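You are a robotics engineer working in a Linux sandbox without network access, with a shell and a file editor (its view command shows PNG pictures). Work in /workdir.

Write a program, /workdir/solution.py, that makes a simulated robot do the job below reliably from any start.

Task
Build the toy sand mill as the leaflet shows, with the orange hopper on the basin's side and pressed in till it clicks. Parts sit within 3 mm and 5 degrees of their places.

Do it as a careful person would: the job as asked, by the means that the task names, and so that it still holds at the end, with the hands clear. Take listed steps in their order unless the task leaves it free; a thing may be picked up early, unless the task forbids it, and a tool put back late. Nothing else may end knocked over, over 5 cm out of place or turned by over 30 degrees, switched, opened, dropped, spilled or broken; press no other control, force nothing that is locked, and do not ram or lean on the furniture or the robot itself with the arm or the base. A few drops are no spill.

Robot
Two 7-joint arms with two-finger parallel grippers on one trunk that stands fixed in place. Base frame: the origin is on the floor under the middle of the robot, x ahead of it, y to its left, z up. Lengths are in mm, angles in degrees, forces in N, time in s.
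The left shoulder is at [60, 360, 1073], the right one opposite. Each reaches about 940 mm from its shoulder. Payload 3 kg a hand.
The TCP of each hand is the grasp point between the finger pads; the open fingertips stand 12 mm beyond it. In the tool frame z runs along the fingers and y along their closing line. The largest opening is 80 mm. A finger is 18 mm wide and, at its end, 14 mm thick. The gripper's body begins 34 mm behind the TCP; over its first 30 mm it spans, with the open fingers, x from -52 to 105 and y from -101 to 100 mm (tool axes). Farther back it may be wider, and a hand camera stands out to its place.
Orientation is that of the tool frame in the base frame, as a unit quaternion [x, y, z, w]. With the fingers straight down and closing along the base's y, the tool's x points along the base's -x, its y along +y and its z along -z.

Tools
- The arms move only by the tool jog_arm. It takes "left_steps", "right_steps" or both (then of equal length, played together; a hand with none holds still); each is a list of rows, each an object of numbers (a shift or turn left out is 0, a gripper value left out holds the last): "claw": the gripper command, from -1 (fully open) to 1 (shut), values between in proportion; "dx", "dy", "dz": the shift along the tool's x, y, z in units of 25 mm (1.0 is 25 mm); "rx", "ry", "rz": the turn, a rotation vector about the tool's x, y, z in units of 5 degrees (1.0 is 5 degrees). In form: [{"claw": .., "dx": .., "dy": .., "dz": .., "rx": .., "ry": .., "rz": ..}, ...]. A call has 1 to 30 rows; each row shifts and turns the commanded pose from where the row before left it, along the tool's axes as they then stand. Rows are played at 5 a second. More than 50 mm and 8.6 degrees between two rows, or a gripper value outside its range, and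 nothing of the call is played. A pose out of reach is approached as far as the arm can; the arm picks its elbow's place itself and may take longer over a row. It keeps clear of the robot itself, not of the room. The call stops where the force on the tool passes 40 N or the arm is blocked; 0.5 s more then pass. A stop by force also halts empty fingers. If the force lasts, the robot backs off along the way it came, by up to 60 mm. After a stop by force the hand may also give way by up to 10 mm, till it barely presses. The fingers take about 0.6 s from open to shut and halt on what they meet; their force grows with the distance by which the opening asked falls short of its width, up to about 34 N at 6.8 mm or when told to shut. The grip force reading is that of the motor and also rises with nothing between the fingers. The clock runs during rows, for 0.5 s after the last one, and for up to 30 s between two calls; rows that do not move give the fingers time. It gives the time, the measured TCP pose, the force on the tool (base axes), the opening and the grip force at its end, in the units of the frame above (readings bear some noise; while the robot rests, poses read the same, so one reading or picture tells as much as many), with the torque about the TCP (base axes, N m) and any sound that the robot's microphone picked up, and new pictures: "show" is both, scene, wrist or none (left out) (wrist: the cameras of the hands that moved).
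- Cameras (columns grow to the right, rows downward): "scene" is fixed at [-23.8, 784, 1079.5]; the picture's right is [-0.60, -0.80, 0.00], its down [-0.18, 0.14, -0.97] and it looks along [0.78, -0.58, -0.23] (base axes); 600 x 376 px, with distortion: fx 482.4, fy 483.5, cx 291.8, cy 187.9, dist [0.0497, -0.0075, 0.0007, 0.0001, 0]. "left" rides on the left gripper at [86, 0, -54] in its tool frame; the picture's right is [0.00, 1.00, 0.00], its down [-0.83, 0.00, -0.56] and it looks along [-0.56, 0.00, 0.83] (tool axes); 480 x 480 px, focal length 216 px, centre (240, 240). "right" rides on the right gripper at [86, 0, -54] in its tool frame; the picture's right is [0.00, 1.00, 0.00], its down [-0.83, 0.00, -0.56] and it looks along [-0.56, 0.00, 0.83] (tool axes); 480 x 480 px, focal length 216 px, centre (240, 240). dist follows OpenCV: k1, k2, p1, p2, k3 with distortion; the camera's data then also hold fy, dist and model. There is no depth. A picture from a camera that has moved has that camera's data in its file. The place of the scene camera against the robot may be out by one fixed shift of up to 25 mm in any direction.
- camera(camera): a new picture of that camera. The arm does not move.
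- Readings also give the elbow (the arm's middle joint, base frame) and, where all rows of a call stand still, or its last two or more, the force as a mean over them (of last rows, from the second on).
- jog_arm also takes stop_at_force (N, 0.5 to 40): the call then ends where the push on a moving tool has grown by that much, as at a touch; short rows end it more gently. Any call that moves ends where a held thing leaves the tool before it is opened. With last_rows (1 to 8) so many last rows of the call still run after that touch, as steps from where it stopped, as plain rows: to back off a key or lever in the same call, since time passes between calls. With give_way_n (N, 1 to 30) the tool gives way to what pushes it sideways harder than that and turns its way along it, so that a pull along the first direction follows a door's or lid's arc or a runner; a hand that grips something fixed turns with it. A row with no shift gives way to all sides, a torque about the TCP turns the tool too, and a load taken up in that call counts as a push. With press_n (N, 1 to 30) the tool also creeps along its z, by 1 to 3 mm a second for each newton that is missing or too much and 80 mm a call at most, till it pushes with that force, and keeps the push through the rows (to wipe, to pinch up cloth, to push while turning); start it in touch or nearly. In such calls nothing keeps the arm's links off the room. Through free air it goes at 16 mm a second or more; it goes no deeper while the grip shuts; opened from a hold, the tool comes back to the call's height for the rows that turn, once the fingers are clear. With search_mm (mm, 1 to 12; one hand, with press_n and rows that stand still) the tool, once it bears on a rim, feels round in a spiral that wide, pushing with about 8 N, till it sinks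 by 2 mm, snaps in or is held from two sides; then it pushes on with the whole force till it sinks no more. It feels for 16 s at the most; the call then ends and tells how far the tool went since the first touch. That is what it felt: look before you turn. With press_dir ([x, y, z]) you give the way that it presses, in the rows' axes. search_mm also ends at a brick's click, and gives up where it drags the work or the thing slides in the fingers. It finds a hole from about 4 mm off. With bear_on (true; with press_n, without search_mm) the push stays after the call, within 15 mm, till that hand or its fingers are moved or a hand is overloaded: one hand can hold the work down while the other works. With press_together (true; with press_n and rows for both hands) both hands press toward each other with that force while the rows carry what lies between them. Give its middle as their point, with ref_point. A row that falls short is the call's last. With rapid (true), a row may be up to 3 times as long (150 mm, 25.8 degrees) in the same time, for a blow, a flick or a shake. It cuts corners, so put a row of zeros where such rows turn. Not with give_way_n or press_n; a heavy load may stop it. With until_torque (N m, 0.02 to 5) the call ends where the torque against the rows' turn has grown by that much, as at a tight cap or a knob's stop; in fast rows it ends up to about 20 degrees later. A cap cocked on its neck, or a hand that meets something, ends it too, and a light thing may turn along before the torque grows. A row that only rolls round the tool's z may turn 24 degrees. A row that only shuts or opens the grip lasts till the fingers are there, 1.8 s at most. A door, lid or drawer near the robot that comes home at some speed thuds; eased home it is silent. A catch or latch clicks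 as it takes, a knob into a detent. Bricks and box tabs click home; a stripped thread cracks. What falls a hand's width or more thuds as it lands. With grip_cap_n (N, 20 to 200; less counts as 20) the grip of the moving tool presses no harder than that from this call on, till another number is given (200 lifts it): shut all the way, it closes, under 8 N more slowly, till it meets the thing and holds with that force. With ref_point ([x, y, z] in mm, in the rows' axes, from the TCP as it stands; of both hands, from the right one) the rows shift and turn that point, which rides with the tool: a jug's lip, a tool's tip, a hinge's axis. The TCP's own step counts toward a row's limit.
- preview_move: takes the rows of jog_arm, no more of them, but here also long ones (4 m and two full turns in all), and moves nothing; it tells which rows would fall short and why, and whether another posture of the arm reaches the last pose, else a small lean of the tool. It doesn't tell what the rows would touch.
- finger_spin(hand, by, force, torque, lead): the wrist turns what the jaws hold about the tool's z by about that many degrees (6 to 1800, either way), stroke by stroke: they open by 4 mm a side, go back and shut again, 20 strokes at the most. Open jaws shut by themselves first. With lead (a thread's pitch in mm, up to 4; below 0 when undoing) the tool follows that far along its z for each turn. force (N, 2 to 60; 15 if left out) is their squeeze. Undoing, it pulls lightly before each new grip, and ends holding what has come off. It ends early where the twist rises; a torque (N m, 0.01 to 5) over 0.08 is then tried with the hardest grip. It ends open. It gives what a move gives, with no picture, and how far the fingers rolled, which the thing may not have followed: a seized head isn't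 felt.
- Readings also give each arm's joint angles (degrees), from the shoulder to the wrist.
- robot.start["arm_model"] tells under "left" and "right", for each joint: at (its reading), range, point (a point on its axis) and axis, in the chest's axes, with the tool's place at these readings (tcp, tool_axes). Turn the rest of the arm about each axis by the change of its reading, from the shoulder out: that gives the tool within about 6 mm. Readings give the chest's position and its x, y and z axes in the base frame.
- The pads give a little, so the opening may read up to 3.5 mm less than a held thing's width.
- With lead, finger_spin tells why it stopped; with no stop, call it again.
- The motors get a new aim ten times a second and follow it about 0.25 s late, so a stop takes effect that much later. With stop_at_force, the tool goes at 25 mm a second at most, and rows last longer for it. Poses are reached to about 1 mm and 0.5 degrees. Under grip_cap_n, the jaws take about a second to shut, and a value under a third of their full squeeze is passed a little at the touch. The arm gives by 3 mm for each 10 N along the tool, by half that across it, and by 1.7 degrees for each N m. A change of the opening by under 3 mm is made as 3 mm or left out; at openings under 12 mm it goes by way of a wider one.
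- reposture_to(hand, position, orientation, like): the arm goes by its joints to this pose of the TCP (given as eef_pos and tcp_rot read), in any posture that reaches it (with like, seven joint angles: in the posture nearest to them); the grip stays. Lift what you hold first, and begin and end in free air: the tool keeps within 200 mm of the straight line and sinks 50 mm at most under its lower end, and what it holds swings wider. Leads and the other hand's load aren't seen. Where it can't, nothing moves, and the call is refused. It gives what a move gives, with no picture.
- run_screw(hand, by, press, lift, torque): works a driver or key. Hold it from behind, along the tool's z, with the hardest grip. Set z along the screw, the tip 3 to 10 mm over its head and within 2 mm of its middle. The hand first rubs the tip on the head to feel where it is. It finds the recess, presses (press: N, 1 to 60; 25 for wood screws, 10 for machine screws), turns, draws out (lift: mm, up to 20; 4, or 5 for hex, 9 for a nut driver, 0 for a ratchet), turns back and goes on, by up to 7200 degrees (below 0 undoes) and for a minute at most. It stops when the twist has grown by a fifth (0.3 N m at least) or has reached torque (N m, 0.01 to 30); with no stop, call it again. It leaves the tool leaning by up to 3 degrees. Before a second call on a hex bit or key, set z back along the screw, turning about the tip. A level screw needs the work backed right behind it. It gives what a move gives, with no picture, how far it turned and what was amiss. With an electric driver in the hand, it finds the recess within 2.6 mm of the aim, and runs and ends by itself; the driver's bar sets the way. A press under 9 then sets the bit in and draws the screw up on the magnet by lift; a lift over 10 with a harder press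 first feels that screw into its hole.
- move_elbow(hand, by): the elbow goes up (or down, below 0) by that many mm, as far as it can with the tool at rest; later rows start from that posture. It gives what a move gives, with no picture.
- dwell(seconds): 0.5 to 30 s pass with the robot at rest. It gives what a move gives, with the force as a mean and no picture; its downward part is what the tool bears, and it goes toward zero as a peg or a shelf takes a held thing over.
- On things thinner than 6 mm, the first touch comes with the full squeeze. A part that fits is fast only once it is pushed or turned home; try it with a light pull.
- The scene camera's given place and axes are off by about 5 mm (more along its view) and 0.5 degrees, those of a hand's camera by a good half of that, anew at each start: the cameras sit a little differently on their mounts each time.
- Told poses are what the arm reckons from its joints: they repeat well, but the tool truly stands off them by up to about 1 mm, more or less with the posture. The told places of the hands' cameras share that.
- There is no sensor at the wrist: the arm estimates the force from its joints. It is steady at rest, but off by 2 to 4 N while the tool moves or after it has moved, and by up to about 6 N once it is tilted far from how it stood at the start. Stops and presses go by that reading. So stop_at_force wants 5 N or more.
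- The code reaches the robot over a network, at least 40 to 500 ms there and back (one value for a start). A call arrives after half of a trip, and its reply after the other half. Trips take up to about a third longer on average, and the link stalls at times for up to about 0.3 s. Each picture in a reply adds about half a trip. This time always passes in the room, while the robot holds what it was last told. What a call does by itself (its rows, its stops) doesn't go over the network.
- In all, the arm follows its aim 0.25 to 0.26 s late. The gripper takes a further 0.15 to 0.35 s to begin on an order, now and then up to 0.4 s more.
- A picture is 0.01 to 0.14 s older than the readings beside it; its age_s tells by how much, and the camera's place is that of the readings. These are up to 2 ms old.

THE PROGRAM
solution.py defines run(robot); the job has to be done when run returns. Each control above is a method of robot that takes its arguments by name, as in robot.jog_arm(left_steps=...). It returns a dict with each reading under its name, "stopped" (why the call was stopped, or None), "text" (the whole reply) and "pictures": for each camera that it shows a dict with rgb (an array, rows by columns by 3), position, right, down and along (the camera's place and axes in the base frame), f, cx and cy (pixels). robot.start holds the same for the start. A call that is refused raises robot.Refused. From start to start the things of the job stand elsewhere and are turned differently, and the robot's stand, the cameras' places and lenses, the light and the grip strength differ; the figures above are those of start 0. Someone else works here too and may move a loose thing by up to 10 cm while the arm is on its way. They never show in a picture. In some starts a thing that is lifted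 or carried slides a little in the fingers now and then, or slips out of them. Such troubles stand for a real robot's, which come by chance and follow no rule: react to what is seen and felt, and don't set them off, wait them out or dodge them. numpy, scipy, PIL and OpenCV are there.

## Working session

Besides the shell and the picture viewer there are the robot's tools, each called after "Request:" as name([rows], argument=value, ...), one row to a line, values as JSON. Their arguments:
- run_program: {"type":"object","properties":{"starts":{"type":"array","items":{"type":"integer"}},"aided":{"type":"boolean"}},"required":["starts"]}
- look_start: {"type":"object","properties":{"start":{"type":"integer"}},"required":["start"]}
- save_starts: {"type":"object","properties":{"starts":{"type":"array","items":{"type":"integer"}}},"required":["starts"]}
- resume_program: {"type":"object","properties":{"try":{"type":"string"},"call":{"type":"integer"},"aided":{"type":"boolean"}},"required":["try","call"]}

Start 0 reads:
time_s: 0.0
left_eef_pos: [464.2, 309.4, 1074.3]
left_tcp_rot: [0.0, 1.0, 0.0, 0.0]
left_ft_force: [0.0, 0.0, 0.0]
left_torque: [0.0, 0.0, 0.0]
left_width: 80.0
left_finger_force: 0.0
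left_joint angles: [3.3, -24.7, 3.6, 143.5, 1.7, 61.2, 5.7]
left_elbow: [3.1, 358.0, 1395.0]
right_eef_pos: [407.2, -51.1, 1069.5]
right_tcp_rot: [0.0, 1.0, 0.0, 0.0]
right_ft_force: [0.0, 0.0, 0.0]
right_torque: [0.0, 0.0, 0.0]
right_width: 80.0
right_finger_force: 0.1
right_joint angles: [31.6, -14.2, 9.6, 134.3, 2.7, 59.7, 39.5]
right_elbow: [54.0, -348.0, 1399.1]
chest position: [0.0, 0.1, 1073.0]
chest axes: [[1.0, 0.0, 0.0], [0.0, 1.0, 0.0], [0.0, 0.0, 1.0]]
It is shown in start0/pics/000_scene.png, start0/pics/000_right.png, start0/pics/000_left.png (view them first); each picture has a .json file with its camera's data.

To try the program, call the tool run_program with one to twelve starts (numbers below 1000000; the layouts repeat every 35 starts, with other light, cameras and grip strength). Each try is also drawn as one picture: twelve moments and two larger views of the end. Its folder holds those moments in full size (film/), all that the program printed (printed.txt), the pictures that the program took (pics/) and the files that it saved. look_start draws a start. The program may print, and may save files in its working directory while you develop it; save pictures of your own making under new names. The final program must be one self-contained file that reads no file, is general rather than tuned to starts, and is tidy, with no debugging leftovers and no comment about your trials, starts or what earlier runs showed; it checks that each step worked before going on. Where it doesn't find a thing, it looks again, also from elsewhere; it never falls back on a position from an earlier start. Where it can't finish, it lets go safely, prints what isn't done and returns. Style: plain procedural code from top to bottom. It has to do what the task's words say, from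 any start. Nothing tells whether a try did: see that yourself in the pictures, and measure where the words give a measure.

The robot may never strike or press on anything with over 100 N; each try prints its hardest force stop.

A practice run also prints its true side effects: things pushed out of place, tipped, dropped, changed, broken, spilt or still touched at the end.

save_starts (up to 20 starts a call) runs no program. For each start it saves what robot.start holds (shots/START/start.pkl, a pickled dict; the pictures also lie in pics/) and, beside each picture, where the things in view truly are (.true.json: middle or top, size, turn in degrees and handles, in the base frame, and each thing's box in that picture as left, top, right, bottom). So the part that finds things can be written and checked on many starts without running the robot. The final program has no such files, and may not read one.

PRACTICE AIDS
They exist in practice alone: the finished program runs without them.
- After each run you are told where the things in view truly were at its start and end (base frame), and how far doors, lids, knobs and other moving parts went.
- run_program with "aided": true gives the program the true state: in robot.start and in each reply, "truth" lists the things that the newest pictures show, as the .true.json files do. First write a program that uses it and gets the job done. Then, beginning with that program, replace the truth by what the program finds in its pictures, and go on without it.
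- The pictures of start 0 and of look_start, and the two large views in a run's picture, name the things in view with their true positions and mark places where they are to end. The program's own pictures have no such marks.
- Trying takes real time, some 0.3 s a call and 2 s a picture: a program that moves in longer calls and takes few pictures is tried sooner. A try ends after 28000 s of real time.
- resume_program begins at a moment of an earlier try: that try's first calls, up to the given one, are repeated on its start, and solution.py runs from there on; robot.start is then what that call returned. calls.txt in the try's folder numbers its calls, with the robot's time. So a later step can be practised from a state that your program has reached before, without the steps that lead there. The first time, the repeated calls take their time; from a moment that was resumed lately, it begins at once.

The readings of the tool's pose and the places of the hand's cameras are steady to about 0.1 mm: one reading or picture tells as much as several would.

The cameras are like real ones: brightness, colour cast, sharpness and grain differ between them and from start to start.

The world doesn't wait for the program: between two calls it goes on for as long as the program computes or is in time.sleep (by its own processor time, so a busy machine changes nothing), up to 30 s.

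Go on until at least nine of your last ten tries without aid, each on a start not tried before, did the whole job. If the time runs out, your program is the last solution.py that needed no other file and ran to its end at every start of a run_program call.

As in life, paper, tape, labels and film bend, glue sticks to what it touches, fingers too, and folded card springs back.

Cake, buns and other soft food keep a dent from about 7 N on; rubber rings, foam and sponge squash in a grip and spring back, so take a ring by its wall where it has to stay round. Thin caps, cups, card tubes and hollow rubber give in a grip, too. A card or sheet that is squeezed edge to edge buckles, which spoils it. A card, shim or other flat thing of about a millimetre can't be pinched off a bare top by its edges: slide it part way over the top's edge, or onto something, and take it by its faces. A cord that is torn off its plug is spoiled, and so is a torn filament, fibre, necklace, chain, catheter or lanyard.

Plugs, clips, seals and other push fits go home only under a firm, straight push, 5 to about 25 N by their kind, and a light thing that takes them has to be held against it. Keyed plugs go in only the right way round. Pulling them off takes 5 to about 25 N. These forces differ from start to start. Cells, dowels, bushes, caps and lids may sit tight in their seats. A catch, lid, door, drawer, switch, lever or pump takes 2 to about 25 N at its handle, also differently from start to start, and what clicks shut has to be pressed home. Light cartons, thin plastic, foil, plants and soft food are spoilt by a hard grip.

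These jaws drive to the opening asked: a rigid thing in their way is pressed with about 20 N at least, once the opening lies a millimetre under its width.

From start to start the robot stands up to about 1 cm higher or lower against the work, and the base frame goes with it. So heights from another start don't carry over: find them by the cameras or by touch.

```bash
cd /workdir; ls -laR . | head -50; cat start0/pics/*.json
```

```text
.:
total 16
drwxr-xr-x  4 agent agent 4096 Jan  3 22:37 .
drwxr-xr-x 22 root  root  4096 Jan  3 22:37 ..
drwxr-xr-x  2 agent agent 4096 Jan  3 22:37 pics
drwxr-xr-x  3 agent agent 4096 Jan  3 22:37 start0

./pics:
total 8
drwxr-xr-x 2 agent agent 4096 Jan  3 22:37 .
drwxr-xr-x 4 agent agent 4096 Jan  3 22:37 ..

./start0:
total 12
drwxr-xr-x 3 agent agent 4096 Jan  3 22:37 .
drwxr-xr-x 4 agent agent 4096 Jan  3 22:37 ..
drwxr-xr-x 2 agent agent 4096 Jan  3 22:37 pics

./start0/pics:
total 1024
drwxr-xr-x 2 agent agent   4096 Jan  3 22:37 .
drwxr-xr-x 3 agent agent   4096 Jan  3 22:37 ..
-rw-r--r-- 1 agent agent    192 Jan  1  1970 000_left.json
-rw-r--r-- 1 agent agent 372384 Jan  1  1970 000_left.png
-rw-r--r-- 1 agent agent    192 Jan  1  1970 000_right.json
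-rw-r--r-- 1 agent agent 336343 Jan  1  1970 000_right.png
-rw-r--r-- 1 agent agent    275 Jan  1  1970 000_scene.json
-rw-r--r-- 1 agent agent 312653 Jan  1  1970 000_scene.png
{"position": [378.3, 308.2, 1128.3], "right": [0.0003, 1.0, -0.0012], "down": [0.828, 0.0004, 0.5607], "along": [0.5607, -0.0011, -0.828], "f": 215.9, "cx": 240.0, "cy": 240.0, "age_s": 0.044}{"position": [321.3, -50.3, 1123.7], "right": [0.0001, 1.0, -0.0007], "down": [0.8277, 0.0003, 0.561], "along": [0.561, -0.0006, -0.8277], "f": 215.9, "cx": 240.0, "cy": 240.0, "age_s": 0.047}{"position": [-23.8, 784.0, 1079.5], "right": [-0.5968, -0.8024, 0.0], "down": [-0.1825, 0.1357, -0.9738], "along": [0.7814, -0.5812, -0.2274], "f": 482.4, "cx": 291.8, "cy": 187.9, "fy": 483.5, "dist": [0.0497, -0.0075, 0.0007, 0.0001, 0], "model": "radial", "age_s": 0.026}
```

View /workdir/start0/pics/000_scene.png

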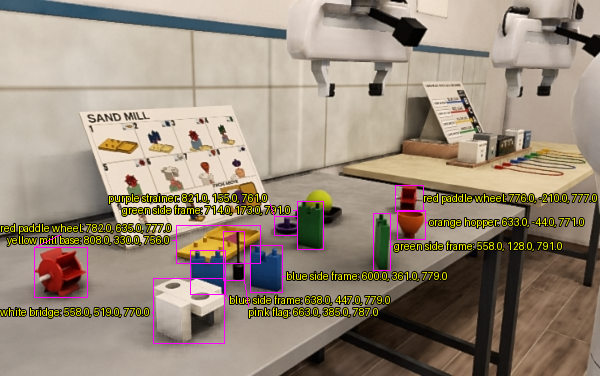

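View /workdir/start0/pics/000_right.png

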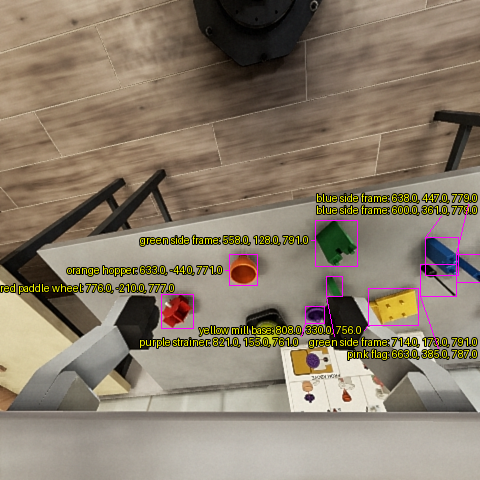

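View /workdir/start0/pics/000_left.png

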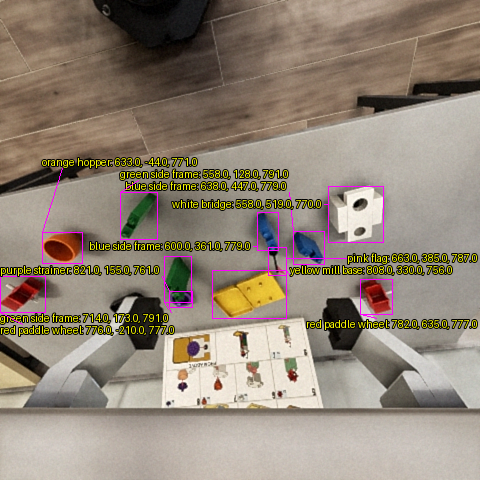

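Request:
save_starts(starts=[0,1,2,3,4,5,6,7,8,9,10,11,12,13,14,15,16,17,18,19])

```text
shots/0: start.pkl, pics/000_scene.true.json, pics/000_right.true.json, pics/000_left.true.json
shots/1: start.pkl, pics/000_scene.true.json, pics/000_right.true.json, pics/000_left.true.json
shots/2: start.pkl, pics/000_scene.true.json, pics/000_right.true.json, pics/000_left.true.json
shots/3: start.pkl, pics/000_scene.true.json, pics/000_right.true.json, pics/000_left.true.json
shots/4: start.pkl, pics/000_scene.true.json, pics/000_right.true.json, pics/000_left.true.json
shots/5: start.pkl, pics/000_scene.true.json, pics/000_right.true.json, pics/000_left.true.json
shots/6: start.pkl, pics/000_scene.true.json, pics/000_right.true.json, pics/000_left.true.json
shots/7: start.pkl, pics/000_scene.true.json, pics/000_right.true.json, pics/000_left.true.json
shots/8: start.pkl, pics/000_scene.true.json, pics/000_right.true.json, pics/000_left.true.json
shots/9: start.pkl, pics/000_scene.true.json, pics/000_right.true.json, pics/000_left.true.json
shots/10: start.pkl, pics/000_scene.true.json, pics/000_right.true.json, pics/000_left.true.json
shots/11: start.pkl, pics/000_scene.true.json, pics/000_right.true.json, pics/000_left.true.json
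shots/12: start.pkl, pics/000_scene.true.json, pics/000_right.true.json, pics/000_left.true.json
shots/13: start.pkl, pics/000_scene.true.json, pics/000_right.true.json, pics/000_left.true.json
shots/14: start.pkl, pics/000_scene.true.json, pics/000_right.true.json, pics/000_left.true.json
shots/15: start.pkl, pics/000_scene.true.json, pics/000_right.true.json, pics/000_left.true.json
shots/16: start.pkl, pics/000_scene.true.json, pics/000_right.true.json, pics/000_left.true.json
shots/17: start.pkl, pics/000_scene.true.json, pics/000_right.true.json, pics/000_left.true.json
shots/18: start.pkl, pics/000_scene.true.json, pics/000_right.true.json, pics/000_left.true.json
shots/19: start.pkl, pics/000_scene.true.json, pics/000_right.true.json, pics/000_left.true.json
```

```bash
cd /workdir; ls -R shots/0; cat shots/0/pics/*.true.json; nproc; free -g; python3 -c "import cv2,scipy,numpy;print(cv2.__version__,scipy.__version__,numpy.__version__)"; pip list 2>/dev/null
```

```text
shots/0:
pics
start.pkl

shots/0/pics:
000_left.json
000_left.png
000_left.true.json
000_right.json
000_right.png
000_right.true.json
000_scene.json
000_scene.png
000_scene.true.json
{"time_s": 0.0, "things": [{"name": "yellow mill base", "centre": [808.0, 330.0, 756.0], "size": [167.0, 100.0, 25.0], "yaw": -61.0, "tilt": 0, "foot_top_z": [744.0, 769.0], "box": [212, 270, 286, 318]}, {"name": "blue side frame", "centre": [600.0, 361.0, 779.0], "size": [52.0, 16.0, 71.0], "yaw": 28.0, "tilt": 0, "foot_top_z": [744.0, 815.0], "box": [257, 212, 278, 250]}, {"name": "blue side frame", "centre": [638.0, 447.0, 779.0], "size": [52.0, 16.0, 71.0], "yaw": -122.0, "tilt": 0, "foot_top_z": [744.0, 815.0], "box": [293, 231, 324, 264]}, {"name": "red paddle wheel", "centre": [782.0, 635.0, 777.0], "size": [76.0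, 72.0, 67.0], "yaw": -153.0, "tilt": 0, "foot_top_z": [744.0, 811.0], "box": [360, 279, 392, 314]}, {"name": "green side frame", "centre": [558.0, 128.0, 791.0], "size": [52.0, 16.0, 95.0], "yaw": -36.0, "tilt": 0, "foot_top_z": [744.0, 839.0], "box": [120, 192, 157, 239]}, {"name": "green side frame", "centre": [714.0, 173.0, 791.0], "size": [52.0, 16.0, 95.0], "yaw": 22.0, "tilt": 0, "foot_top_z": [744.0, 839.0], "box": [164, 256, 191, 302]}, {"name": "red paddle wheel", "centre": [776.0, -210.0, 777.0], "size": [76.0, 72.0, 67.0], "yaw": -55.0, "tilt": 0, "foot_top_z": [744.0, 811.0], "box": [0, 276, 45, 312]}, {"name": "white bridge", "centre": [558.0, 519.0, 770.0], "size": [98.0, 74.0, 52.0], "yaw": -163.0, "tilt": 0, "foot_top_z": [744.0, 796.0], "box": [328, 186, 383, 242]}, {"name": "purple strainer", "centre": [821.0, 155.0, 761.0], "size": [58.0, 58.0, 34.0], "yaw": -134.0, "tilt": 0, "foot_top_z": [744.0, 778.0], "box": [169, 291, 192, 307]}, {"name": "pink flag", "centre": [663.0, 385.0, 787.0], "size": [36.0, 20.0, 86.0], "yaw": 49.0, "tilt": 0, "foot_top_z": [744.0, 830.0], "box": [268, 247, 286, 275]}, {"name": "orange hopper", "centre": [633.0, -44.0, 771.0], "size": [58.0, 58.0, 54.0], "yaw": 10.0, "tilt": 0, "foot_top_z": [744.0, 798.0], "box": [42, 232, 82, 263]}]}{"time_s": 0.0, "things": [{"name": "yellow mill base", "centre": [808.0, 330.0, 756.0], "size": [167.0, 100.0, 25.0], "yaw": -61.0, "tilt": 0, "foot_top_z": [744.0, 769.0], "box": [368, 288, 418, 325]}, {"name": "blue side frame", "centre": [600.0, 361.0, 779.0], "size": [52.0, 16.0, 71.0], "yaw": 28.0, "tilt": 0, "foot_top_z": [744.0, 815.0], "box": [425, 237, 458, 275]}, {"name": "blue side frame", "centre": [638.0, 447.0, 779.0], "size": [52.0, 16.0, 71.0], "yaw": -122.0, "tilt": 0, "foot_top_z":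 [744.0, 815.0], "box": [456, 254, 480, 282]}, {"name": "red paddle wheel", "centre": [782.0, 635.0, 777.0], "size": [76.0, 72.0, 67.0], "yaw": -153.0, "tilt": 0, "foot_top_z": [744.0, 811.0]}, {"name": "green side frame", "centre": [558.0, 128.0, 791.0], "size": [52.0, 16.0, 95.0], "yaw": -36.0, "tilt": 0, "foot_top_z": [744.0, 839.0], "box": [315, 220, 357, 266]}, {"name": "green side frame", "centre": [714.0, 173.0, 791.0], "size": [52.0, 16.0, 95.0], "yaw": 22.0, "tilt": 0, "foot_top_z": [744.0, 839.0], "box": [326, 276, 342, 296]}, {"name": "red paddle wheel", "centre": [776.0, -210.0, 777.0], "size": [76.0, 72.0, 67.0], "yaw": -55.0, "tilt": 0, "foot_top_z": [744.0, 811.0], "box": [161, 294, 193, 328]}, {"name": "white bridge", "centre": [558.0, 519.0, 770.0], "size": [98.0, 74.0, 52.0], "yaw": -163.0, "tilt": 0, "foot_top_z": [744.0, 796.0]}, {"name": "purple strainer", "centre": [821.0, 155.0, 761.0], "size": [58.0, 58.0, 34.0], "yaw": -134.0, "tilt": 0, "foot_top_z": [744.0, 778.0], "box": [305, 306, 324, 323]}, {"name": "pink flag", "centre": [663.0, 385.0, 787.0], "size": [36.0, 20.0, 86.0], "yaw": 49.0, "tilt": 0, "foot_top_z": [744.0, 830.0], "box": [420, 264, 456, 296]}, {"name": "orange hopper", "centre": [633.0, -44.0, 771.0], "size": [58.0, 58.0, 54.0], "yaw": 10.0, "tilt": 0, "foot_top_z": [744.0, 798.0], "box": [229, 254, 257, 285]}]}{"time_s": 0.0, "things": [{"name": "yellow mill base", "centre": [808.0, 330.0, 756.0], "size": [167.0, 100.0, 25.0], "yaw": -61.0, "tilt": 0, "foot_top_z": [744.0, 769.0], "box": [176, 225, 260, 263]}, {"name": "blue side frame", "centre": [600.0, 361.0, 779.0], "size": [52.0, 16.0, 71.0], "yaw": 28.0, "tilt": 0, "foot_top_z": [744.0, 815.0], "box": [250, 245, 282, 292]}, {"name": "blue side frame", "centre": [638.0, 447.0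, 779.0], "size": [52.0, 16.0, 71.0], "yaw": -122.0, "tilt": 0, "foot_top_z": [744.0, 815.0], "box": [190, 250, 225, 294]}, {"name": "red paddle wheel", "centre": [782.0, 635.0, 777.0], "size": [76.0, 72.0, 67.0], "yaw": -153.0, "tilt": 0, "foot_top_z": [744.0, 811.0], "box": [34, 247, 87, 297]}, {"name": "green side frame", "centre": [558.0, 128.0, 791.0], "size": [52.0, 16.0, 95.0], "yaw": -36.0, "tilt": 0, "foot_top_z": [744.0, 839.0], "box": [373, 213, 390, 270]}, {"name": "green side frame", "centre": [714.0, 173.0, 791.0], "size": [52.0, 16.0, 95.0], "yaw": 22.0, "tilt": 0, "foot_top_z": [744.0, 839.0], "box": [297, 201, 323, 249]}, {"name": "red paddle wheel", "centre": [776.0, -210.0, 777.0], "size": [76.0, 72.0, 67.0], "yaw": -55.0, "tilt": 0, "foot_top_z": [744.0, 811.0], "box": [395, 185, 423, 211]}, {"name": "white bridge", "centre": [558.0, 519.0, 770.0], "size": [98.0, 74.0, 52.0], "yaw": -163.0, "tilt": 0, "foot_top_z": [744.0, 796.0], "box": [153, 278, 224, 343]}, {"name": "purple strainer", "centre": [821.0, 155.0, 761.0], "size": [58.0, 58.0, 34.0], "yaw": -134.0, "tilt": 0, "foot_top_z": [744.0, 778.0], "box": [274, 216, 297, 235]}, {"name": "pink flag", "centre": [663.0, 385.0, 787.0], "size": [36.0, 20.0, 86.0], "yaw": 49.0, "tilt": 0, "foot_top_z": [744.0, 830.0], "box": [223, 231, 244, 280]}, {"name": "orange hopper", "centre": [633.0, -44.0, 771.0], "size": [58.0, 58.0, 54.0], "yaw": 10.0, "tilt": 0, "foot_top_z": [744.0, 798.0], "box": [397, 210, 425, 239]}]}2
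               total        used        free      shared  buff/cache   available
Mem:               3           0           3           0           0           3
Swap:              0           0           0
4.12.0 1.16.1 2.3.5
```

Request:
save_starts(starts=[20,21,22,23,24,25,26,27,28,29,30,31,32,33,34,35,36,37,70,71])

```text
shots/20: start.pkl, pics/000_scene.true.json, pics/000_right.true.json, pics/000_left.true.json
shots/21: start.pkl, pics/000_scene.true.json, pics/000_right.true.json, pics/000_left.true.json
shots/22: start.pkl, pics/000_scene.true.json, pics/000_right.true.json, pics/000_left.true.json
shots/23: start.pkl, pics/000_scene.true.json, pics/000_right.true.json, pics/000_left.true.json
shots/24: start.pkl, pics/000_scene.true.json, pics/000_right.true.json, pics/000_left.true.json
shots/25: start.pkl, pics/000_scene.true.json, pics/000_right.true.json, pics/000_left.true.json
shots/26: start.pkl, pics/000_scene.true.json, pics/000_right.true.json, pics/000_left.true.json
shots/27: start.pkl, pics/000_scene.true.json, pics/000_right.true.json, pics/000_left.true.json
shots/28: start.pkl, pics/000_scene.true.json, pics/000_right.true.json, pics/000_left.true.json
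shots/29: start.pkl, pics/000_scene.true.json, pics/000_right.true.json, pics/000_left.true.json
shots/30: start.pkl, pics/000_scene.true.json, pics/000_right.true.json, pics/000_left.true.json
shots/31: start.pkl, pics/000_scene.true.json, pics/000_right.true.json, pics/000_left.true.json
shots/32: start.pkl, pics/000_scene.true.json, pics/000_right.true.json, pics/000_left.true.json
shots/33: start.pkl, pics/000_scene.true.json, pics/000_right.true.json, pics/000_left.true.json
shots/34: start.pkl, pics/000_scene.true.json, pics/000_right.true.json, pics/000_left.true.json
shots/35: start.pkl, pics/000_scene.true.json, pics/000_right.true.json, pics/000_left.true.json
shots/36: start.pkl, pics/000_scene.true.json, pics/000_right.true.json, pics/000_left.true.json
shots/37: start.pkl, pics/000_scene.true.json, pics/000_right.true.json, pics/000_left.true.json
shots/70: start.pkl, pics/000_scene.true.json, pics/000_right.true.json, pics/000_left.true.json
shots/71: start.pkl, pics/000_scene.true.json, pics/000_right.true.json, pics/000_left.true.json
```

```bash
cd /workdir; cat > summ.py <<'E'
import json,sys,pickle
for s in range(38):
    T={}
    L=[]
    for c in ['left','right','scene']:
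        for t in json.load(open(f'shots/{s}/pics/000_{c}.true.json'))['things']:
            T[(t['name'],tuple(t['centre']))]=t
    st=pickle.load(open(f'shots/{s}/start.pkl','rb'))
    print('---',s,st['left_eef_pos'],st['right_eef_pos'],st['pictures']['scene']['position'])
    for k,t in T.items(): print('   ',t['name'],t['centre'],t['size'],t['yaw'],t['tilt'],t['foot_top_z'], {k:v for k,v in t.items() if k not in('name','centre','size','yaw','tilt','foot_top_z','box')} or '')
E
python3 summ.py | head -100; python3 -c "
import pickle
s=pickle.load(open('shots/0/start.pkl','rb'))
for k,v in s.items():
    if k!='pictures': print(k,v)
print({k:v for k,v in s['pictures']['scene'].items() if k!='rgb'})
"
```

```text
--- 0 [464.2, 309.4, 1074.3] [407.2, -51.1, 1069.5] [ -23.8  784.  1079.5]
    yellow mill base [808.0, 330.0, 756.0] [167.0, 100.0, 25.0] -61.0 0 [744.0, 769.0] 
    blue side frame [600.0, 361.0, 779.0] [52.0, 16.0, 71.0] 28.0 0 [744.0, 815.0] 
    blue side frame [638.0, 447.0, 779.0] [52.0, 16.0, 71.0] -122.0 0 [744.0, 815.0] 
    red paddle wheel [782.0, 635.0, 777.0] [76.0, 72.0, 67.0] -153.0 0 [744.0, 811.0] 
    green side frame [558.0, 128.0, 791.0] [52.0, 16.0, 95.0] -36.0 0 [744.0, 839.0] 
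    green side frame [714.0, 173.0, 791.0] [52.0, 16.0, 95.0] 22.0 0 [744.0, 839.0] 
    red paddle wheel [776.0, -210.0, 777.0] [76.0, 72.0, 67.0] -55.0 0 [744.0, 811.0] 
    white bridge [558.0, 519.0, 770.0] [98.0, 74.0, 52.0] -163.0 0 [744.0, 796.0] 
    purple strainer [821.0, 155.0, 761.0] [58.0, 58.0, 34.0] -134.0 0 [744.0, 778.0] 
    pink flag [663.0, 385.0, 787.0] [36.0, 20.0, 86.0] 49.0 0 [744.0, 830.0] 
    orange hopper [633.0, -44.0, 771.0] [58.0, 58.0, 54.0] 10.0 0 [744.0, 798.0] 
--- 1 [587.8, 266.4, 1067.2] [575.2, -164.5, 1030.2] [ 506.8 -718.  1153.5]
    yellow mill base [790.0, 181.0, 751.0] [167.0, 100.0, 25.0] -1.0 0 [738.0, 763.0] 
    blue side frame [640.0, 54.0, 774.0] [52.0, 16.0, 71.0] 78.0 0 [738.0, 809.0] 
    blue side frame [576.0, 248.0, 774.0] [52.0, 16.0, 71.0] -96.0 0 [738.0, 809.0] 
    red paddle wheel [762.0, 472.0, 772.0] [76.0, 72.0, 67.0] 113.0 0 [738.0, 806.0] 
    green side frame [709.0, 19.0, 786.0] [52.0, 16.0, 95.0] 86.0 0 [738.0, 833.0] 
    green side frame [613.0, 159.0, 786.0] [52.0, 16.0, 95.0] -110.0 0 [738.0, 833.0] 
    red paddle wheel [628.0, -128.0, 772.0] [76.0, 72.0, 67.0] 116.0 0 [738.0, 806.0] 
    white bridge [557.0, 401.0, 764.0] [98.0, 74.0, 52.0] 21.0 0 [738.0, 790.0] 
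    purple strainer [737.0, -236.0, 755.0] [58.0, 58.0, 34.0] 124.0 0 [738.0, 772.0] 
    pink flag [853.0, 316.0, 781.0] [36.0, 20.0, 86.0] -149.0 0 [738.0, 824.0] 
    orange hopper [875.0, 16.0, 765.0] [58.0, 58.0, 54.0] 134.0 0 [738.0, 792.0] 
    tennis ball [901.0, -97.0, 775.0] [66.0, 66.0, 66.0] 116.0 0 [742.0, 808.0] 
    black trinket dish [901.0, -97.0, 748.0] [100.0, 100.0, 20.0] -64.0 0 [738.0, 758.0] 
--- 2 [384.2, 442.2, 1065.4] [649.0, -42.1, 1049.2] [  90.1  935.  1104. ]
    yellow mill base [501.0, 454.0, 756.0] [167.0, 100.0, 25.0] -161.0 0 [743.0, 768.0] 
    blue side frame [768.0, 443.0, 779.0] [52.0, 16.0, 71.0] -159.0 0 [743.0, 814.0] 
    blue side frame [776.0, 361.0, 779.0] [52.0, 16.0, 71.0] -53.0 0 [743.0, 814.0] 
    red paddle wheel [676.0, 676.0, 777.0] [76.0, 72.0, 67.0] 24.0 0 [743.0, 811.0] 
    green side frame [718.0, 344.0, 791.0] [52.0, 16.0, 95.0] -12.0 0 [743.0, 838.0] 
    green side frame [807.0, -145.0, 791.0] [52.0, 16.0, 95.0] 111.0 0 [743.0, 838.0] 
    red paddle wheel [690.0, -102.0, 777.0] [76.0, 72.0, 67.0] -37.0 0 [743.0, 811.0] 
    white bridge [471.0, 299.0, 769.0] [98.0, 74.0, 52.0] 82.0 0 [743.0, 795.0] 
    purple strainer [855.0, 228.0, 760.0] [58.0, 58.0, 34.0] -170.0 0 [743.0, 777.0] 
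    pink flag [653.0, 550.0, 786.0] [36.0, 20.0, 86.0] 37.0 0 [743.0, 829.0] 
    orange hopper [690.0, 180.0, 770.0] [58.0, 58.0, 54.0] -6.0 0 [743.0, 797.0] 
    tennis ball [782.0, 72.0, 780.0] [66.0, 66.0, 66.0] 69.0 0 [747.0, 813.0] 
    black trinket dish [782.0, 72.0, 753.0] [100.0, 100.0, 20.0] -111.0 0 [743.0, 763.0] 
--- 3 [453.8, 350.6, 1039.8] [655.4, -217.3, 1047.7] [ 200.1 -603.2 1123.1]
    yellow mill base [697.0, 174.0, 760.0] [167.0, 100.0, 25.0] 15.0 0 [748.0, 773.0] 
    blue side frame [717.0, 461.0, 783.0] [52.0, 16.0, 71.0] -52.0 0 [748.0, 819.0] 
    blue side frame [839.0, 295.0, 783.0] [52.0, 16.0, 71.0] -26.0 0 [748.0, 819.0] 
    red paddle wheel [592.0, 486.0, 782.0] [76.0, 72.0, 67.0] -84.0 0 [748.0, 815.0] 
    green side frame [574.0, 273.0, 795.0] [52.0, 16.0, 95.0] 28.0 0 [748.0, 843.0] 
    green side frame [571.0, 110.0, 795.0] [52.0, 16.0, 95.0] 17.0 0 [748.0, 843.0] 
    red paddle wheel [676.0, -203.0, 782.0] [76.0, 72.0, 67.0] 11.0 0 [748.0, 815.0] 
    white bridge [487.0, 420.0, 774.0] [98.0, 74.0, 52.0] -180.0 0 [748.0, 800.0] 
    purple strainer [773.0, 75.0, 765.0] [58.0, 58.0, 34.0] -101.0 0 [748.0, 782.0] 
    pink flag [632.0, 343.0, 791.0] [36.0, 20.0, 86.0] 147.0 0 [748.0, 834.0] 
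    orange hopper [867.0, 90.0, 775.0] [58.0, 58.0, 54.0] 87.0 0 [748.0, 802.0] 
    tennis ball [896.0, -76.0, 785.0] [66.0, 66.0, 66.0] 93.0 0 [752.0, 818.0] 
    black trinket dish [896.0, -76.0, 758.0] [100.0, 100.0, 20.0] -87.0 0 [748.0, 768.0] 
--- 4 [507.9, 270.2, 1044.2] [648.6, -262.0, 1000.6] [ 195.  -590.7 1185.2]
    yellow mill base [552.0, 130.0, 753.0] [167.0, 100.0, 25.0] 76.0 0 [740.0, 765.0] 
    blue side frame [461.0, 365.0, 776.0] [52.0, 16.0, 71.0] -110.0 0 [740.0, 811.0] 
    blue side frame [670.0, 264.0, 776.0] [52.0, 16.0, 71.0] 15.0 0 [740.0, 811.0] 
    red paddle wheel [634.0, 524.0, 774.0] [76.0, 72.0, 67.0] 135.0 0 [740.0, 807.0] 
    green side frame [563.0, -227.0, 788.0] [52.0, 16.0, 95.0] -67.0 0 [740.0, 835.0] 
    green side frame [814.0, 16.0, 788.0] [52.0, 16.0, 95.0] -92.0 0 [740.0, 835.0] 
    red paddle wheel [683.0, -29.0, 774.0] [76.0, 72.0, 67.0] -41.0 0 [740.0, 807.0] 
    white bridge [743.0, 103.0, 766.0] [98.0, 74.0, 52.0] 23.0 0 [740.0, 792.0] 
    purple strainer [514.0, -93.0, 757.0] [58.0, 58.0, 34.0] 135.0 0 [740.0, 774.0] 
    pink flag [526.0, 306.0, 783.0] [36.0, 20.0, 86.0] -81.0 0 [740.0, 826.0] 
    orange hopper [739.0, -132.0, 767.0] [58.0, 58.0, 54.0] 80.0 0 [740.0, 794.0] 
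    tennis ball [835.0, -292.0, 777.0] [66.0, 66.0, 66.0] 94.0 0 [744.0, 810.0] 
    black trinket dish [835.0, -292.0, 750.0] [100.0, 100.0, 20.0] -86.0 0 [740.0, 760.0] 
--- 5 [456.2, 235.6, 1081.5] [511.4, -147.6, 1055.2] [ 378.5  945.2 1256. ]
    yellow mill base [634.0, 216.0, 746.0] [167.0, 100.0, 25.0] -169.0 0 [734.0, 759.0] 
    blue side frame [653.0, 373.0, 769.0] [52.0, 16.0, 71.0] -166.0 0 [734.0, 805.0] 
    blue side frame [500.0, 284.0, 769.0] [52.0, 16.0, 71.0] -114.0 0 [734.0, 805.0] 
    red paddle wheel [590.0, 475.0, 768.0] [76.0, 72.0, 67.0] 134.0 0 [734.0, 801.0] 
    green side frame [520.0, -176.0, 781.0] [52.0, 16.0, 95.0] 27.0 0 [734.0, 829.0] 
    green side frame [496.0, 210.0, 781.0] [52.0, 16.0, 95.0] 57.0 0 [734.0, 829.0] 
    red paddle wheel [607.0, -58.0, 768.0] [76.0, 72.0, 67.0] -79.0 0 [734.0, 801.0] 
    white bridge [797.0, 399.0, 760.0] [98.0, 74.0, 52.0] -57.0 0 [734.0, 786.0] 
    purple strainer [624.0, 61.0, 751.0] [58.0, 58.0, 34.0] -32.0 0 [734.0, 768.0] 
    pink flag [677.0, 516.0, 777.0] [36.0, 20.0, 86.0] 64.0 0 [734.0, 820.0] 
    orange hopper [798.0, 167.0, 761.0] [58.0, 58.0, 54.0] 55.0 0 [734.0, 788.0] 
--- 6 [583.2, 228.3, 1034.7] [602.3, -350.3, 1083.9] [ 349.4  747.  1244.2]
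    yellow mill base [580.0, 29.0, 750.0] [167.0, 100.0, 25.0] -178.0 0 [737.0, 762.0] 
    blue side frame [455.0, -117.0, 773.0] [52.0, 16.0, 71.0] -105.0 0 [737.0, 808.0] 
    blue side frame [615.0, 341.0, 773.0] [52.0, 16.0, 71.0] 5.0 0 [737.0, 808.0] 
    red paddle wheel [484.0, 269.0, 771.0] [76.0, 72.0, 67.0] 157.0 0 [737.0, 805.0] 
    green side frame [519.0, -164.0, 785.0] [52.0, 16.0, 95.0] -137.0 0 [737.0, 832.0] 
    green side frame [801.0, 153.0, 785.0] [52.0, 16.0, 95.0] 62.0 0 [737.0, 832.0] 
    red paddle wheel [482.0, -312.0, 771.0] [76.0, 72.0, 67.0] 50.0 0 [737.0, 805.0] 
    white bridge [628.0, 182.0, 763.0] [98.0, 74.0, 52.0] -18.0 0 [737.0, 789.0] 
    purple strainer [750.0, 40.0, 754.0] [58.0, 58.0, 34.0] 125.0 0 [737.0, 771.0] 
    pink flag [720.0, 198.0, 780.0] [36.0, 20.0, 86.0] -70.0 0 [737.0, 823.0] 
    orange hopper [593.0, -382.0, 764.0] [58.0, 58.0, 54.0] -31.0 0 [737.0, 791.0] 
    tennis ball [756.0, -263.0, 774.0] [66.0, 66.0, 66.0] 127.0 0 [741.0, 807.0] 
    black trinket dish [756.0, -263.0, 747.0] [100.0, 100.0, 20.0] -53.0 0 [737.0, 757.0] 
--- 7 [653.0, 247.7, 1074.3] [563.7, -361.4, 986.4] [ 196.7 1099.1 1323.3]
    yellow mill base [613.0, -103.0, 750.0] [167.0, 100.0, 25.0] -160.0 0 [738.0, 763.0] 
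    blue side frame [573.0, 250.0, 773.0] [52.0, 16.0, 71.0] 3.0 0 [738.0, 809.0] 
    blue side frame [645.0, 211.0, 773.0] [52.0, 16.0, 71.0] 175.0 0 [738.0, 809.0] 
    red paddle wheel [449.0, 208.0, 771.0] [76.0, 72.0, 67.0] 29.0 0 [738.0, 805.0] 
    green side frame [506.0, -251.0, 785.0] [52.0, 16.0, 95.0] 148.0 0 [738.0, 833.0] 
stopped None
text time_s: 0.0
left_eef_pos: [464.2, 309.4, 1074.3]
left_tcp_rot: [0.0, 1.0, 0.0, 0.0]
left_ft_force: [0.0, 0.0, 0.0]
left_torque: [0.0, 0.0, 0.0]
left_width: 80.0
left_finger_force: 0.0
left_joint angles: [3.3, -24.7, 3.6, 143.5, 1.7, 61.2, 5.7]
left_elbow: [3.1, 358.0, 1395.0]
right_eef_pos: [407.2, -51.1, 1069.5]
right_tcp_rot: [0.0, 1.0, 0.0, 0.0]
right_ft_force: [0.0, 0.0, 0.0]
right_torque: [0.0, 0.0, 0.0]
right_width: 80.0
right_finger_force: 0.1
right_joint angles: [31.6, -14.2, 9.6, 134.3, 2.7, 59.7, 39.5]
right_elbow: [54.0, -348.0, 1399.1]
chest position: [0.0, 0.1, 1073.0]
chest axes: [[1.0, 0.0, 0.0], [0.0, 1.0, 0.0], [0.0, 0.0, 1.0]]
time_s 0.0
left_eef_pos [464.2, 309.4, 1074.3]
left_tcp_rot [0.0, 1.0, 0.0, 0.0]
left_ft_force [0.0, 0.0, 0.0]
left_torque [0.0, 0.0, 0.0]
left_width 80.0
left_finger_force 0.0
left_joint angles [3.3, -24.7, 3.6, 143.5, 1.7, 61.2, 5.7]
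left_elbow [3.1, 358.0, 1395.0]
right_eef_pos [407.2, -51.1, 1069.5]
right_tcp_rot [0.0, 1.0, 0.0, 0.0]
right_ft_force [0.0, 0.0, 0.0]
right_torque [0.0, 0.0, 0.0]
right_width 80.0
right_finger_force 0.1
right_joint angles [31.6, -14.2, 9.6, 134.3, 2.7, 59.7, 39.5]
right_elbow [54.0, -348.0, 1399.1]
chest position [0.0, 0.1, 1073.0]
chest axes [[1.0, 0.0, 0.0], [0.0, 1.0, 0.0], [0.0, 0.0, 1.0]]
arm_model {'left': {'at': [3.32, -24.68, 3.57, 143.5, 1.73, 61.17, 5.71], 'range': [[-164.0, 164.0], [-99.0, 99.0], [-164.0, 164.0], [6.0, 174.0], [-164.0, 164.0], [-33.0, 179.0], [-209.0, 119.0]], 'point': [[60.0, 360.0, 0.0], [60.0, 360.0, 0.0], [-71.7, 367.6, 287.1], [2.7, 358.2, 321.5], [376.7, 318.1, 208.4], [376.7, 318.1, 208.4], [464.2, 309.3, 101.4]], 'axis': [[0.0, 0.0, -1.0], [0.0579, 0.9983, 0.0], [0.4168, -0.0242, -0.9087], [0.1142, 0.9931, 0.026], [-0.8715, 0.0876, 0.4826], [0.0997, 0.995, -0.0005], [0.0005, 0.0005, 1.0]], 'slides': [False, False, False, False, False, False, False], 'tcp': [464.1, 309.3, 1.4], 'tool_axes': [[-1.0, 0.0002, 0.0005], [0.0002, 1.0, -0.0005], [-0.0005, -0.0005, -1.0]]}, 'right': {'at': [31.59, -14.17, 9.57, 134.33, 2.71, 59.68, 39.51], 'range': [[-164.0, 164.0], [-99.0, 99.0], [-164.0, 164.0], [6.0, 174.0], [-164.0, 164.0], [-33.0, 179.0], [-209.0, 119.0]], 'point': [[60.0, -360.0, 0.0], [60.0, -360.0, 0.0], [-5.9, -400.5, 306.4], [54.1, -347.5, 326.3], [339.5, -107.2, 203.6], [339.5, -107.2, 203.6], [407.4, -51.2, 96.5]], 'axis': [[0.0, 0.0, 1.0], [-0.5239, 0.8518, 0.0], [-0.2085, -0.1282, 0.9696], [-0.6538, 0.7555, -0.0407], [0.666, 0.5491, -0.5049], [-0.6361, 0.7716, 0.0002], [-0.0002, 0.0001, -1.0]], 'slides': [False, False, False, False, False, False, False], 'tcp': [407.3, -51.2, -3.5], 'tool_axes': [[-1.0, 0.0002, 0.0002], [0.0002,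 1.0, 0.0001], [-0.0002, 0.0001, -1.0]]}}
{'position': array([ -23.8,  784. , 1079.5]), 'right': array([-0.5968, -0.8024,  0.    ]), 'down': array([-0.1825,  0.1357, -0.9738]), 'along': array([ 0.7814, -0.5812, -0.2274]), 'f': 482.4, 'cx': 291.8, 'cy': 187.9, 'fy': 483.5, 'dist': array([ 0.0497, -0.0075,  0.0007,  0.0001,  0.    ]), 'model': 'radial', 'age_s': 0.026}Traceback (most recent call last):
  File "/workdir/summ.py", line 10, in <module>
    for k,t in T.items(): print('   ',t['name'],t['centre'],t['size'],t['yaw'],t['tilt'],t['foot_top_z'], {k:v for k,v in t.items() if k not in('name','centre','size','yaw','tilt','foot_top_z','box')} or '')
                          ~~~~~^^^^^^^^^^^^^^^^^^^^^^^^^^^^^^^^^^^^^^^^^^^^^^^^^^^^^^^^^^^^^^^^^^^^^^^^^^^^^^^^^^^^^^^^^^^^^^^^^^^^^^^^^^^^^^^^^^^^^^^^^^^^^^^^^^^^^^^^^^^^^^^^^^^^^^^^^^^^^^^^^^^^^^^^^^^^^^^^
BrokenPipeError: [Errno 32] Broken pipe
```

```bash
cd /workdir; python3 summ.py > summ.txt; cut -d'[' -f1 summ.txt | grep -v -- --- | sort | uniq -c; awk -F'[' '!/---/{print $1,$3}' summ.txt | cut -d']' -f1 | sort | uniq -c;  grep "mill base" summ.txt; cat > m.py <<'E'
import cv2,numpy as np
for k in range(3):
    ims=[cv2.imread(f'shots/{s}/pics/000_scene.png') for s in range(k*9,k*9+9)]
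    print([i.shape for i in ims])
    ims=[cv2.resize(i,(600,376)) for i in ims]
    cv2.imwrite(f'pics/scene{k}.png',np.vstack([np.hstack(ims[i*3:i*3+3]) for i in range(3)]))
E
python3 m.py
```

```text
     26     black trinket dish 
     76     blue side frame 
     76     green side frame 
     38     orange hopper 
     38     pink flag 
     38     purple strainer 
     76     red paddle wheel 
      2     sand mill leaflet 
     28     tennis ball 
     38     white bridge 
     38     yellow mill base 
     26     black trinket dish  100.0, 100.0, 20.0
     76     blue side frame  52.0, 16.0, 71.0
     76     green side frame  52.0, 16.0, 95.0
     38     orange hopper  58.0, 58.0, 54.0
     38     pink flag  36.0, 20.0, 86.0
     38     purple strainer  58.0, 58.0, 34.0
     76     red paddle wheel  76.0, 72.0, 67.0
      2     sand mill leaflet  420.0, 193.0, 265.0
     28     tennis ball  66.0, 66.0, 66.0
     38     white bridge  98.0, 74.0, 52.0
     38     yellow mill base  167.0, 100.0, 25.0
    yellow mill base [808.0, 330.0, 756.0] [167.0, 100.0, 25.0] -61.0 0 [744.0, 769.0] 
    yellow mill base [790.0, 181.0, 751.0] [167.0, 100.0, 25.0] -1.0 0 [738.0, 763.0] 
    yellow mill base [501.0, 454.0, 756.0] [167.0, 100.0, 25.0] -161.0 0 [743.0, 768.0] 
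    yellow mill base [697.0, 174.0, 760.0] [167.0, 100.0, 25.0] 15.0 0 [748.0, 773.0] 
    yellow mill base [552.0, 130.0, 753.0] [167.0, 100.0, 25.0] 76.0 0 [740.0, 765.0] 
    yellow mill base [634.0, 216.0, 746.0] [167.0, 100.0, 25.0] -169.0 0 [734.0, 759.0] 
    yellow mill base [580.0, 29.0, 750.0] [167.0, 100.0, 25.0] -178.0 0 [737.0, 762.0] 
    yellow mill base [613.0, -103.0, 750.0] [167.0, 100.0, 25.0] -160.0 0 [738.0, 763.0] 
    yellow mill base [675.0, 139.0, 759.0] [167.0, 100.0, 25.0] -24.0 0 [746.0, 771.0] 
    yellow mill base [725.0, 141.0, 748.0] [167.0, 100.0, 25.0] 170.0 0 [736.0, 761.0] 
    yellow mill base [705.0, -38.0, 761.0] [167.0, 100.0, 25.0] 1.0 0 [749.0, 774.0] 
    yellow mill base [535.0, 166.0, 743.0] [167.0, 100.0, 25.0] 90.0 0 [730.0, 755.0] 
    yellow mill base [624.0, 189.0, 750.0] [167.0, 100.0, 25.0] 117.0 0 [738.0, 763.0] 
    yellow mill base [756.0, 373.0, 745.0] [167.0, 100.0, 25.0] -73.0 0 [732.0, 757.0] 
    yellow mill base [715.0, 140.0, 759.0] [167.0, 100.0, 25.0] -91.0 0 [747.0, 772.0] 
    yellow mill base [775.0, -295.0, 749.0] [167.0, 100.0, 25.0] 172.0 0 [736.0, 761.0] 
    yellow mill base [679.0, 6.0, 743.0] [167.0, 100.0, 25.0] -85.0 0 [731.0, 756.0] 
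    yellow mill base [680.0, -75.0, 743.0] [167.0, 100.0, 25.0] -106.0 0 [730.0, 755.0] 
    yellow mill base [664.0, 77.0, 747.0] [167.0, 100.0, 25.0] 42.0 0 [735.0, 760.0] 
    yellow mill base [580.0, -97.0, 755.0] [167.0, 100.0, 25.0] 161.0 0 [743.0, 768.0] 
    yellow mill base [608.0, 8.0, 745.0] [167.0, 100.0, 25.0] -127.0 0 [733.0, 758.0] 
    yellow mill base [550.0, -94.0, 755.0] [167.0, 100.0, 25.0] -97.0 0 [743.0, 768.0] 
    yellow mill base [704.0, 192.0, 744.0] [167.0, 100.0, 25.0] 134.0 0 [731.0, 756.0] 
    yellow mill base [651.0, 346.0, 761.0] [167.0, 100.0, 25.0] -172.0 0 [748.0, 773.0] 
    yellow mill base [704.0, 108.0, 750.0] [167.0, 100.0, 25.0] -78.0 0 [737.0, 762.0] 
    yellow mill base [721.0, 71.0, 751.0] [167.0, 100.0, 25.0] -76.0 0 [738.0, 763.0] 
    yellow mill base [710.0, 55.0, 756.0] [167.0, 100.0, 25.0] 7.0 0 [743.0, 768.0] 
    yellow mill base [771.0, -166.0, 762.0] [167.0, 100.0, 25.0] 166.0 0 [749.0, 774.0] 
    yellow mill base [746.0, -43.0, 762.0] [167.0, 100.0, 25.0] 17.0 0 [749.0, 774.0] 
    yellow mill base [603.0, 257.0, 752.0] [167.0, 100.0, 25.0] -26.0 0 [740.0, 765.0] 
    yellow mill base [551.0, 185.0, 749.0] [167.0, 100.0, 25.0] -75.0 0 [737.0, 762.0] 
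    yellow mill base [558.0, 179.0, 744.0] [167.0, 100.0, 25.0] -5.0 0 [731.0, 756.0] 
    yellow mill base [671.0, 118.0, 746.0] [167.0, 100.0, 25.0] 120.0 0 [733.0, 758.0] 
    yellow mill base [579.0, 4.0, 744.0] [167.0, 100.0, 25.0] -143.0 0 [731.0, 756.0] 
    yellow mill base [794.0, 269.0, 752.0] [167.0, 100.0, 25.0] -19.0 0 [739.0, 764.0] 
    yellow mill base [808.0, 330.0, 762.0] [167.0, 100.0, 25.0] -61.0 0 [750.0, 775.0] 
    yellow mill base [790.0, 181.0, 747.0] [167.0, 100.0, 25.0] -1.0 0 [735.0, 760.0] 
    yellow mill base [501.0, 454.0, 759.0] [167.0, 100.0, 25.0] -161.0 0 [747.0, 772.0] 
[(376, 600, 3), (376, 600, 3), (376, 600, 3), (376, 600, 3), (376, 600, 3), (376, 600, 3), (376, 600, 3), (376, 600, 3), (376, 600, 3)]
[(376, 600, 3), (376, 600, 3), (376, 600, 3), (376, 600, 3), (376, 600, 3), (376, 600, 3), (376, 600, 3), (376, 600, 3), (376, 600, 3)]
[(376, 600, 3), (376, 600, 3), (376, 600, 3), (376, 600, 3), (376, 600, 3), (376, 600, 3), (376, 600, 3), (376, 600, 3), (376, 600, 3)]
```

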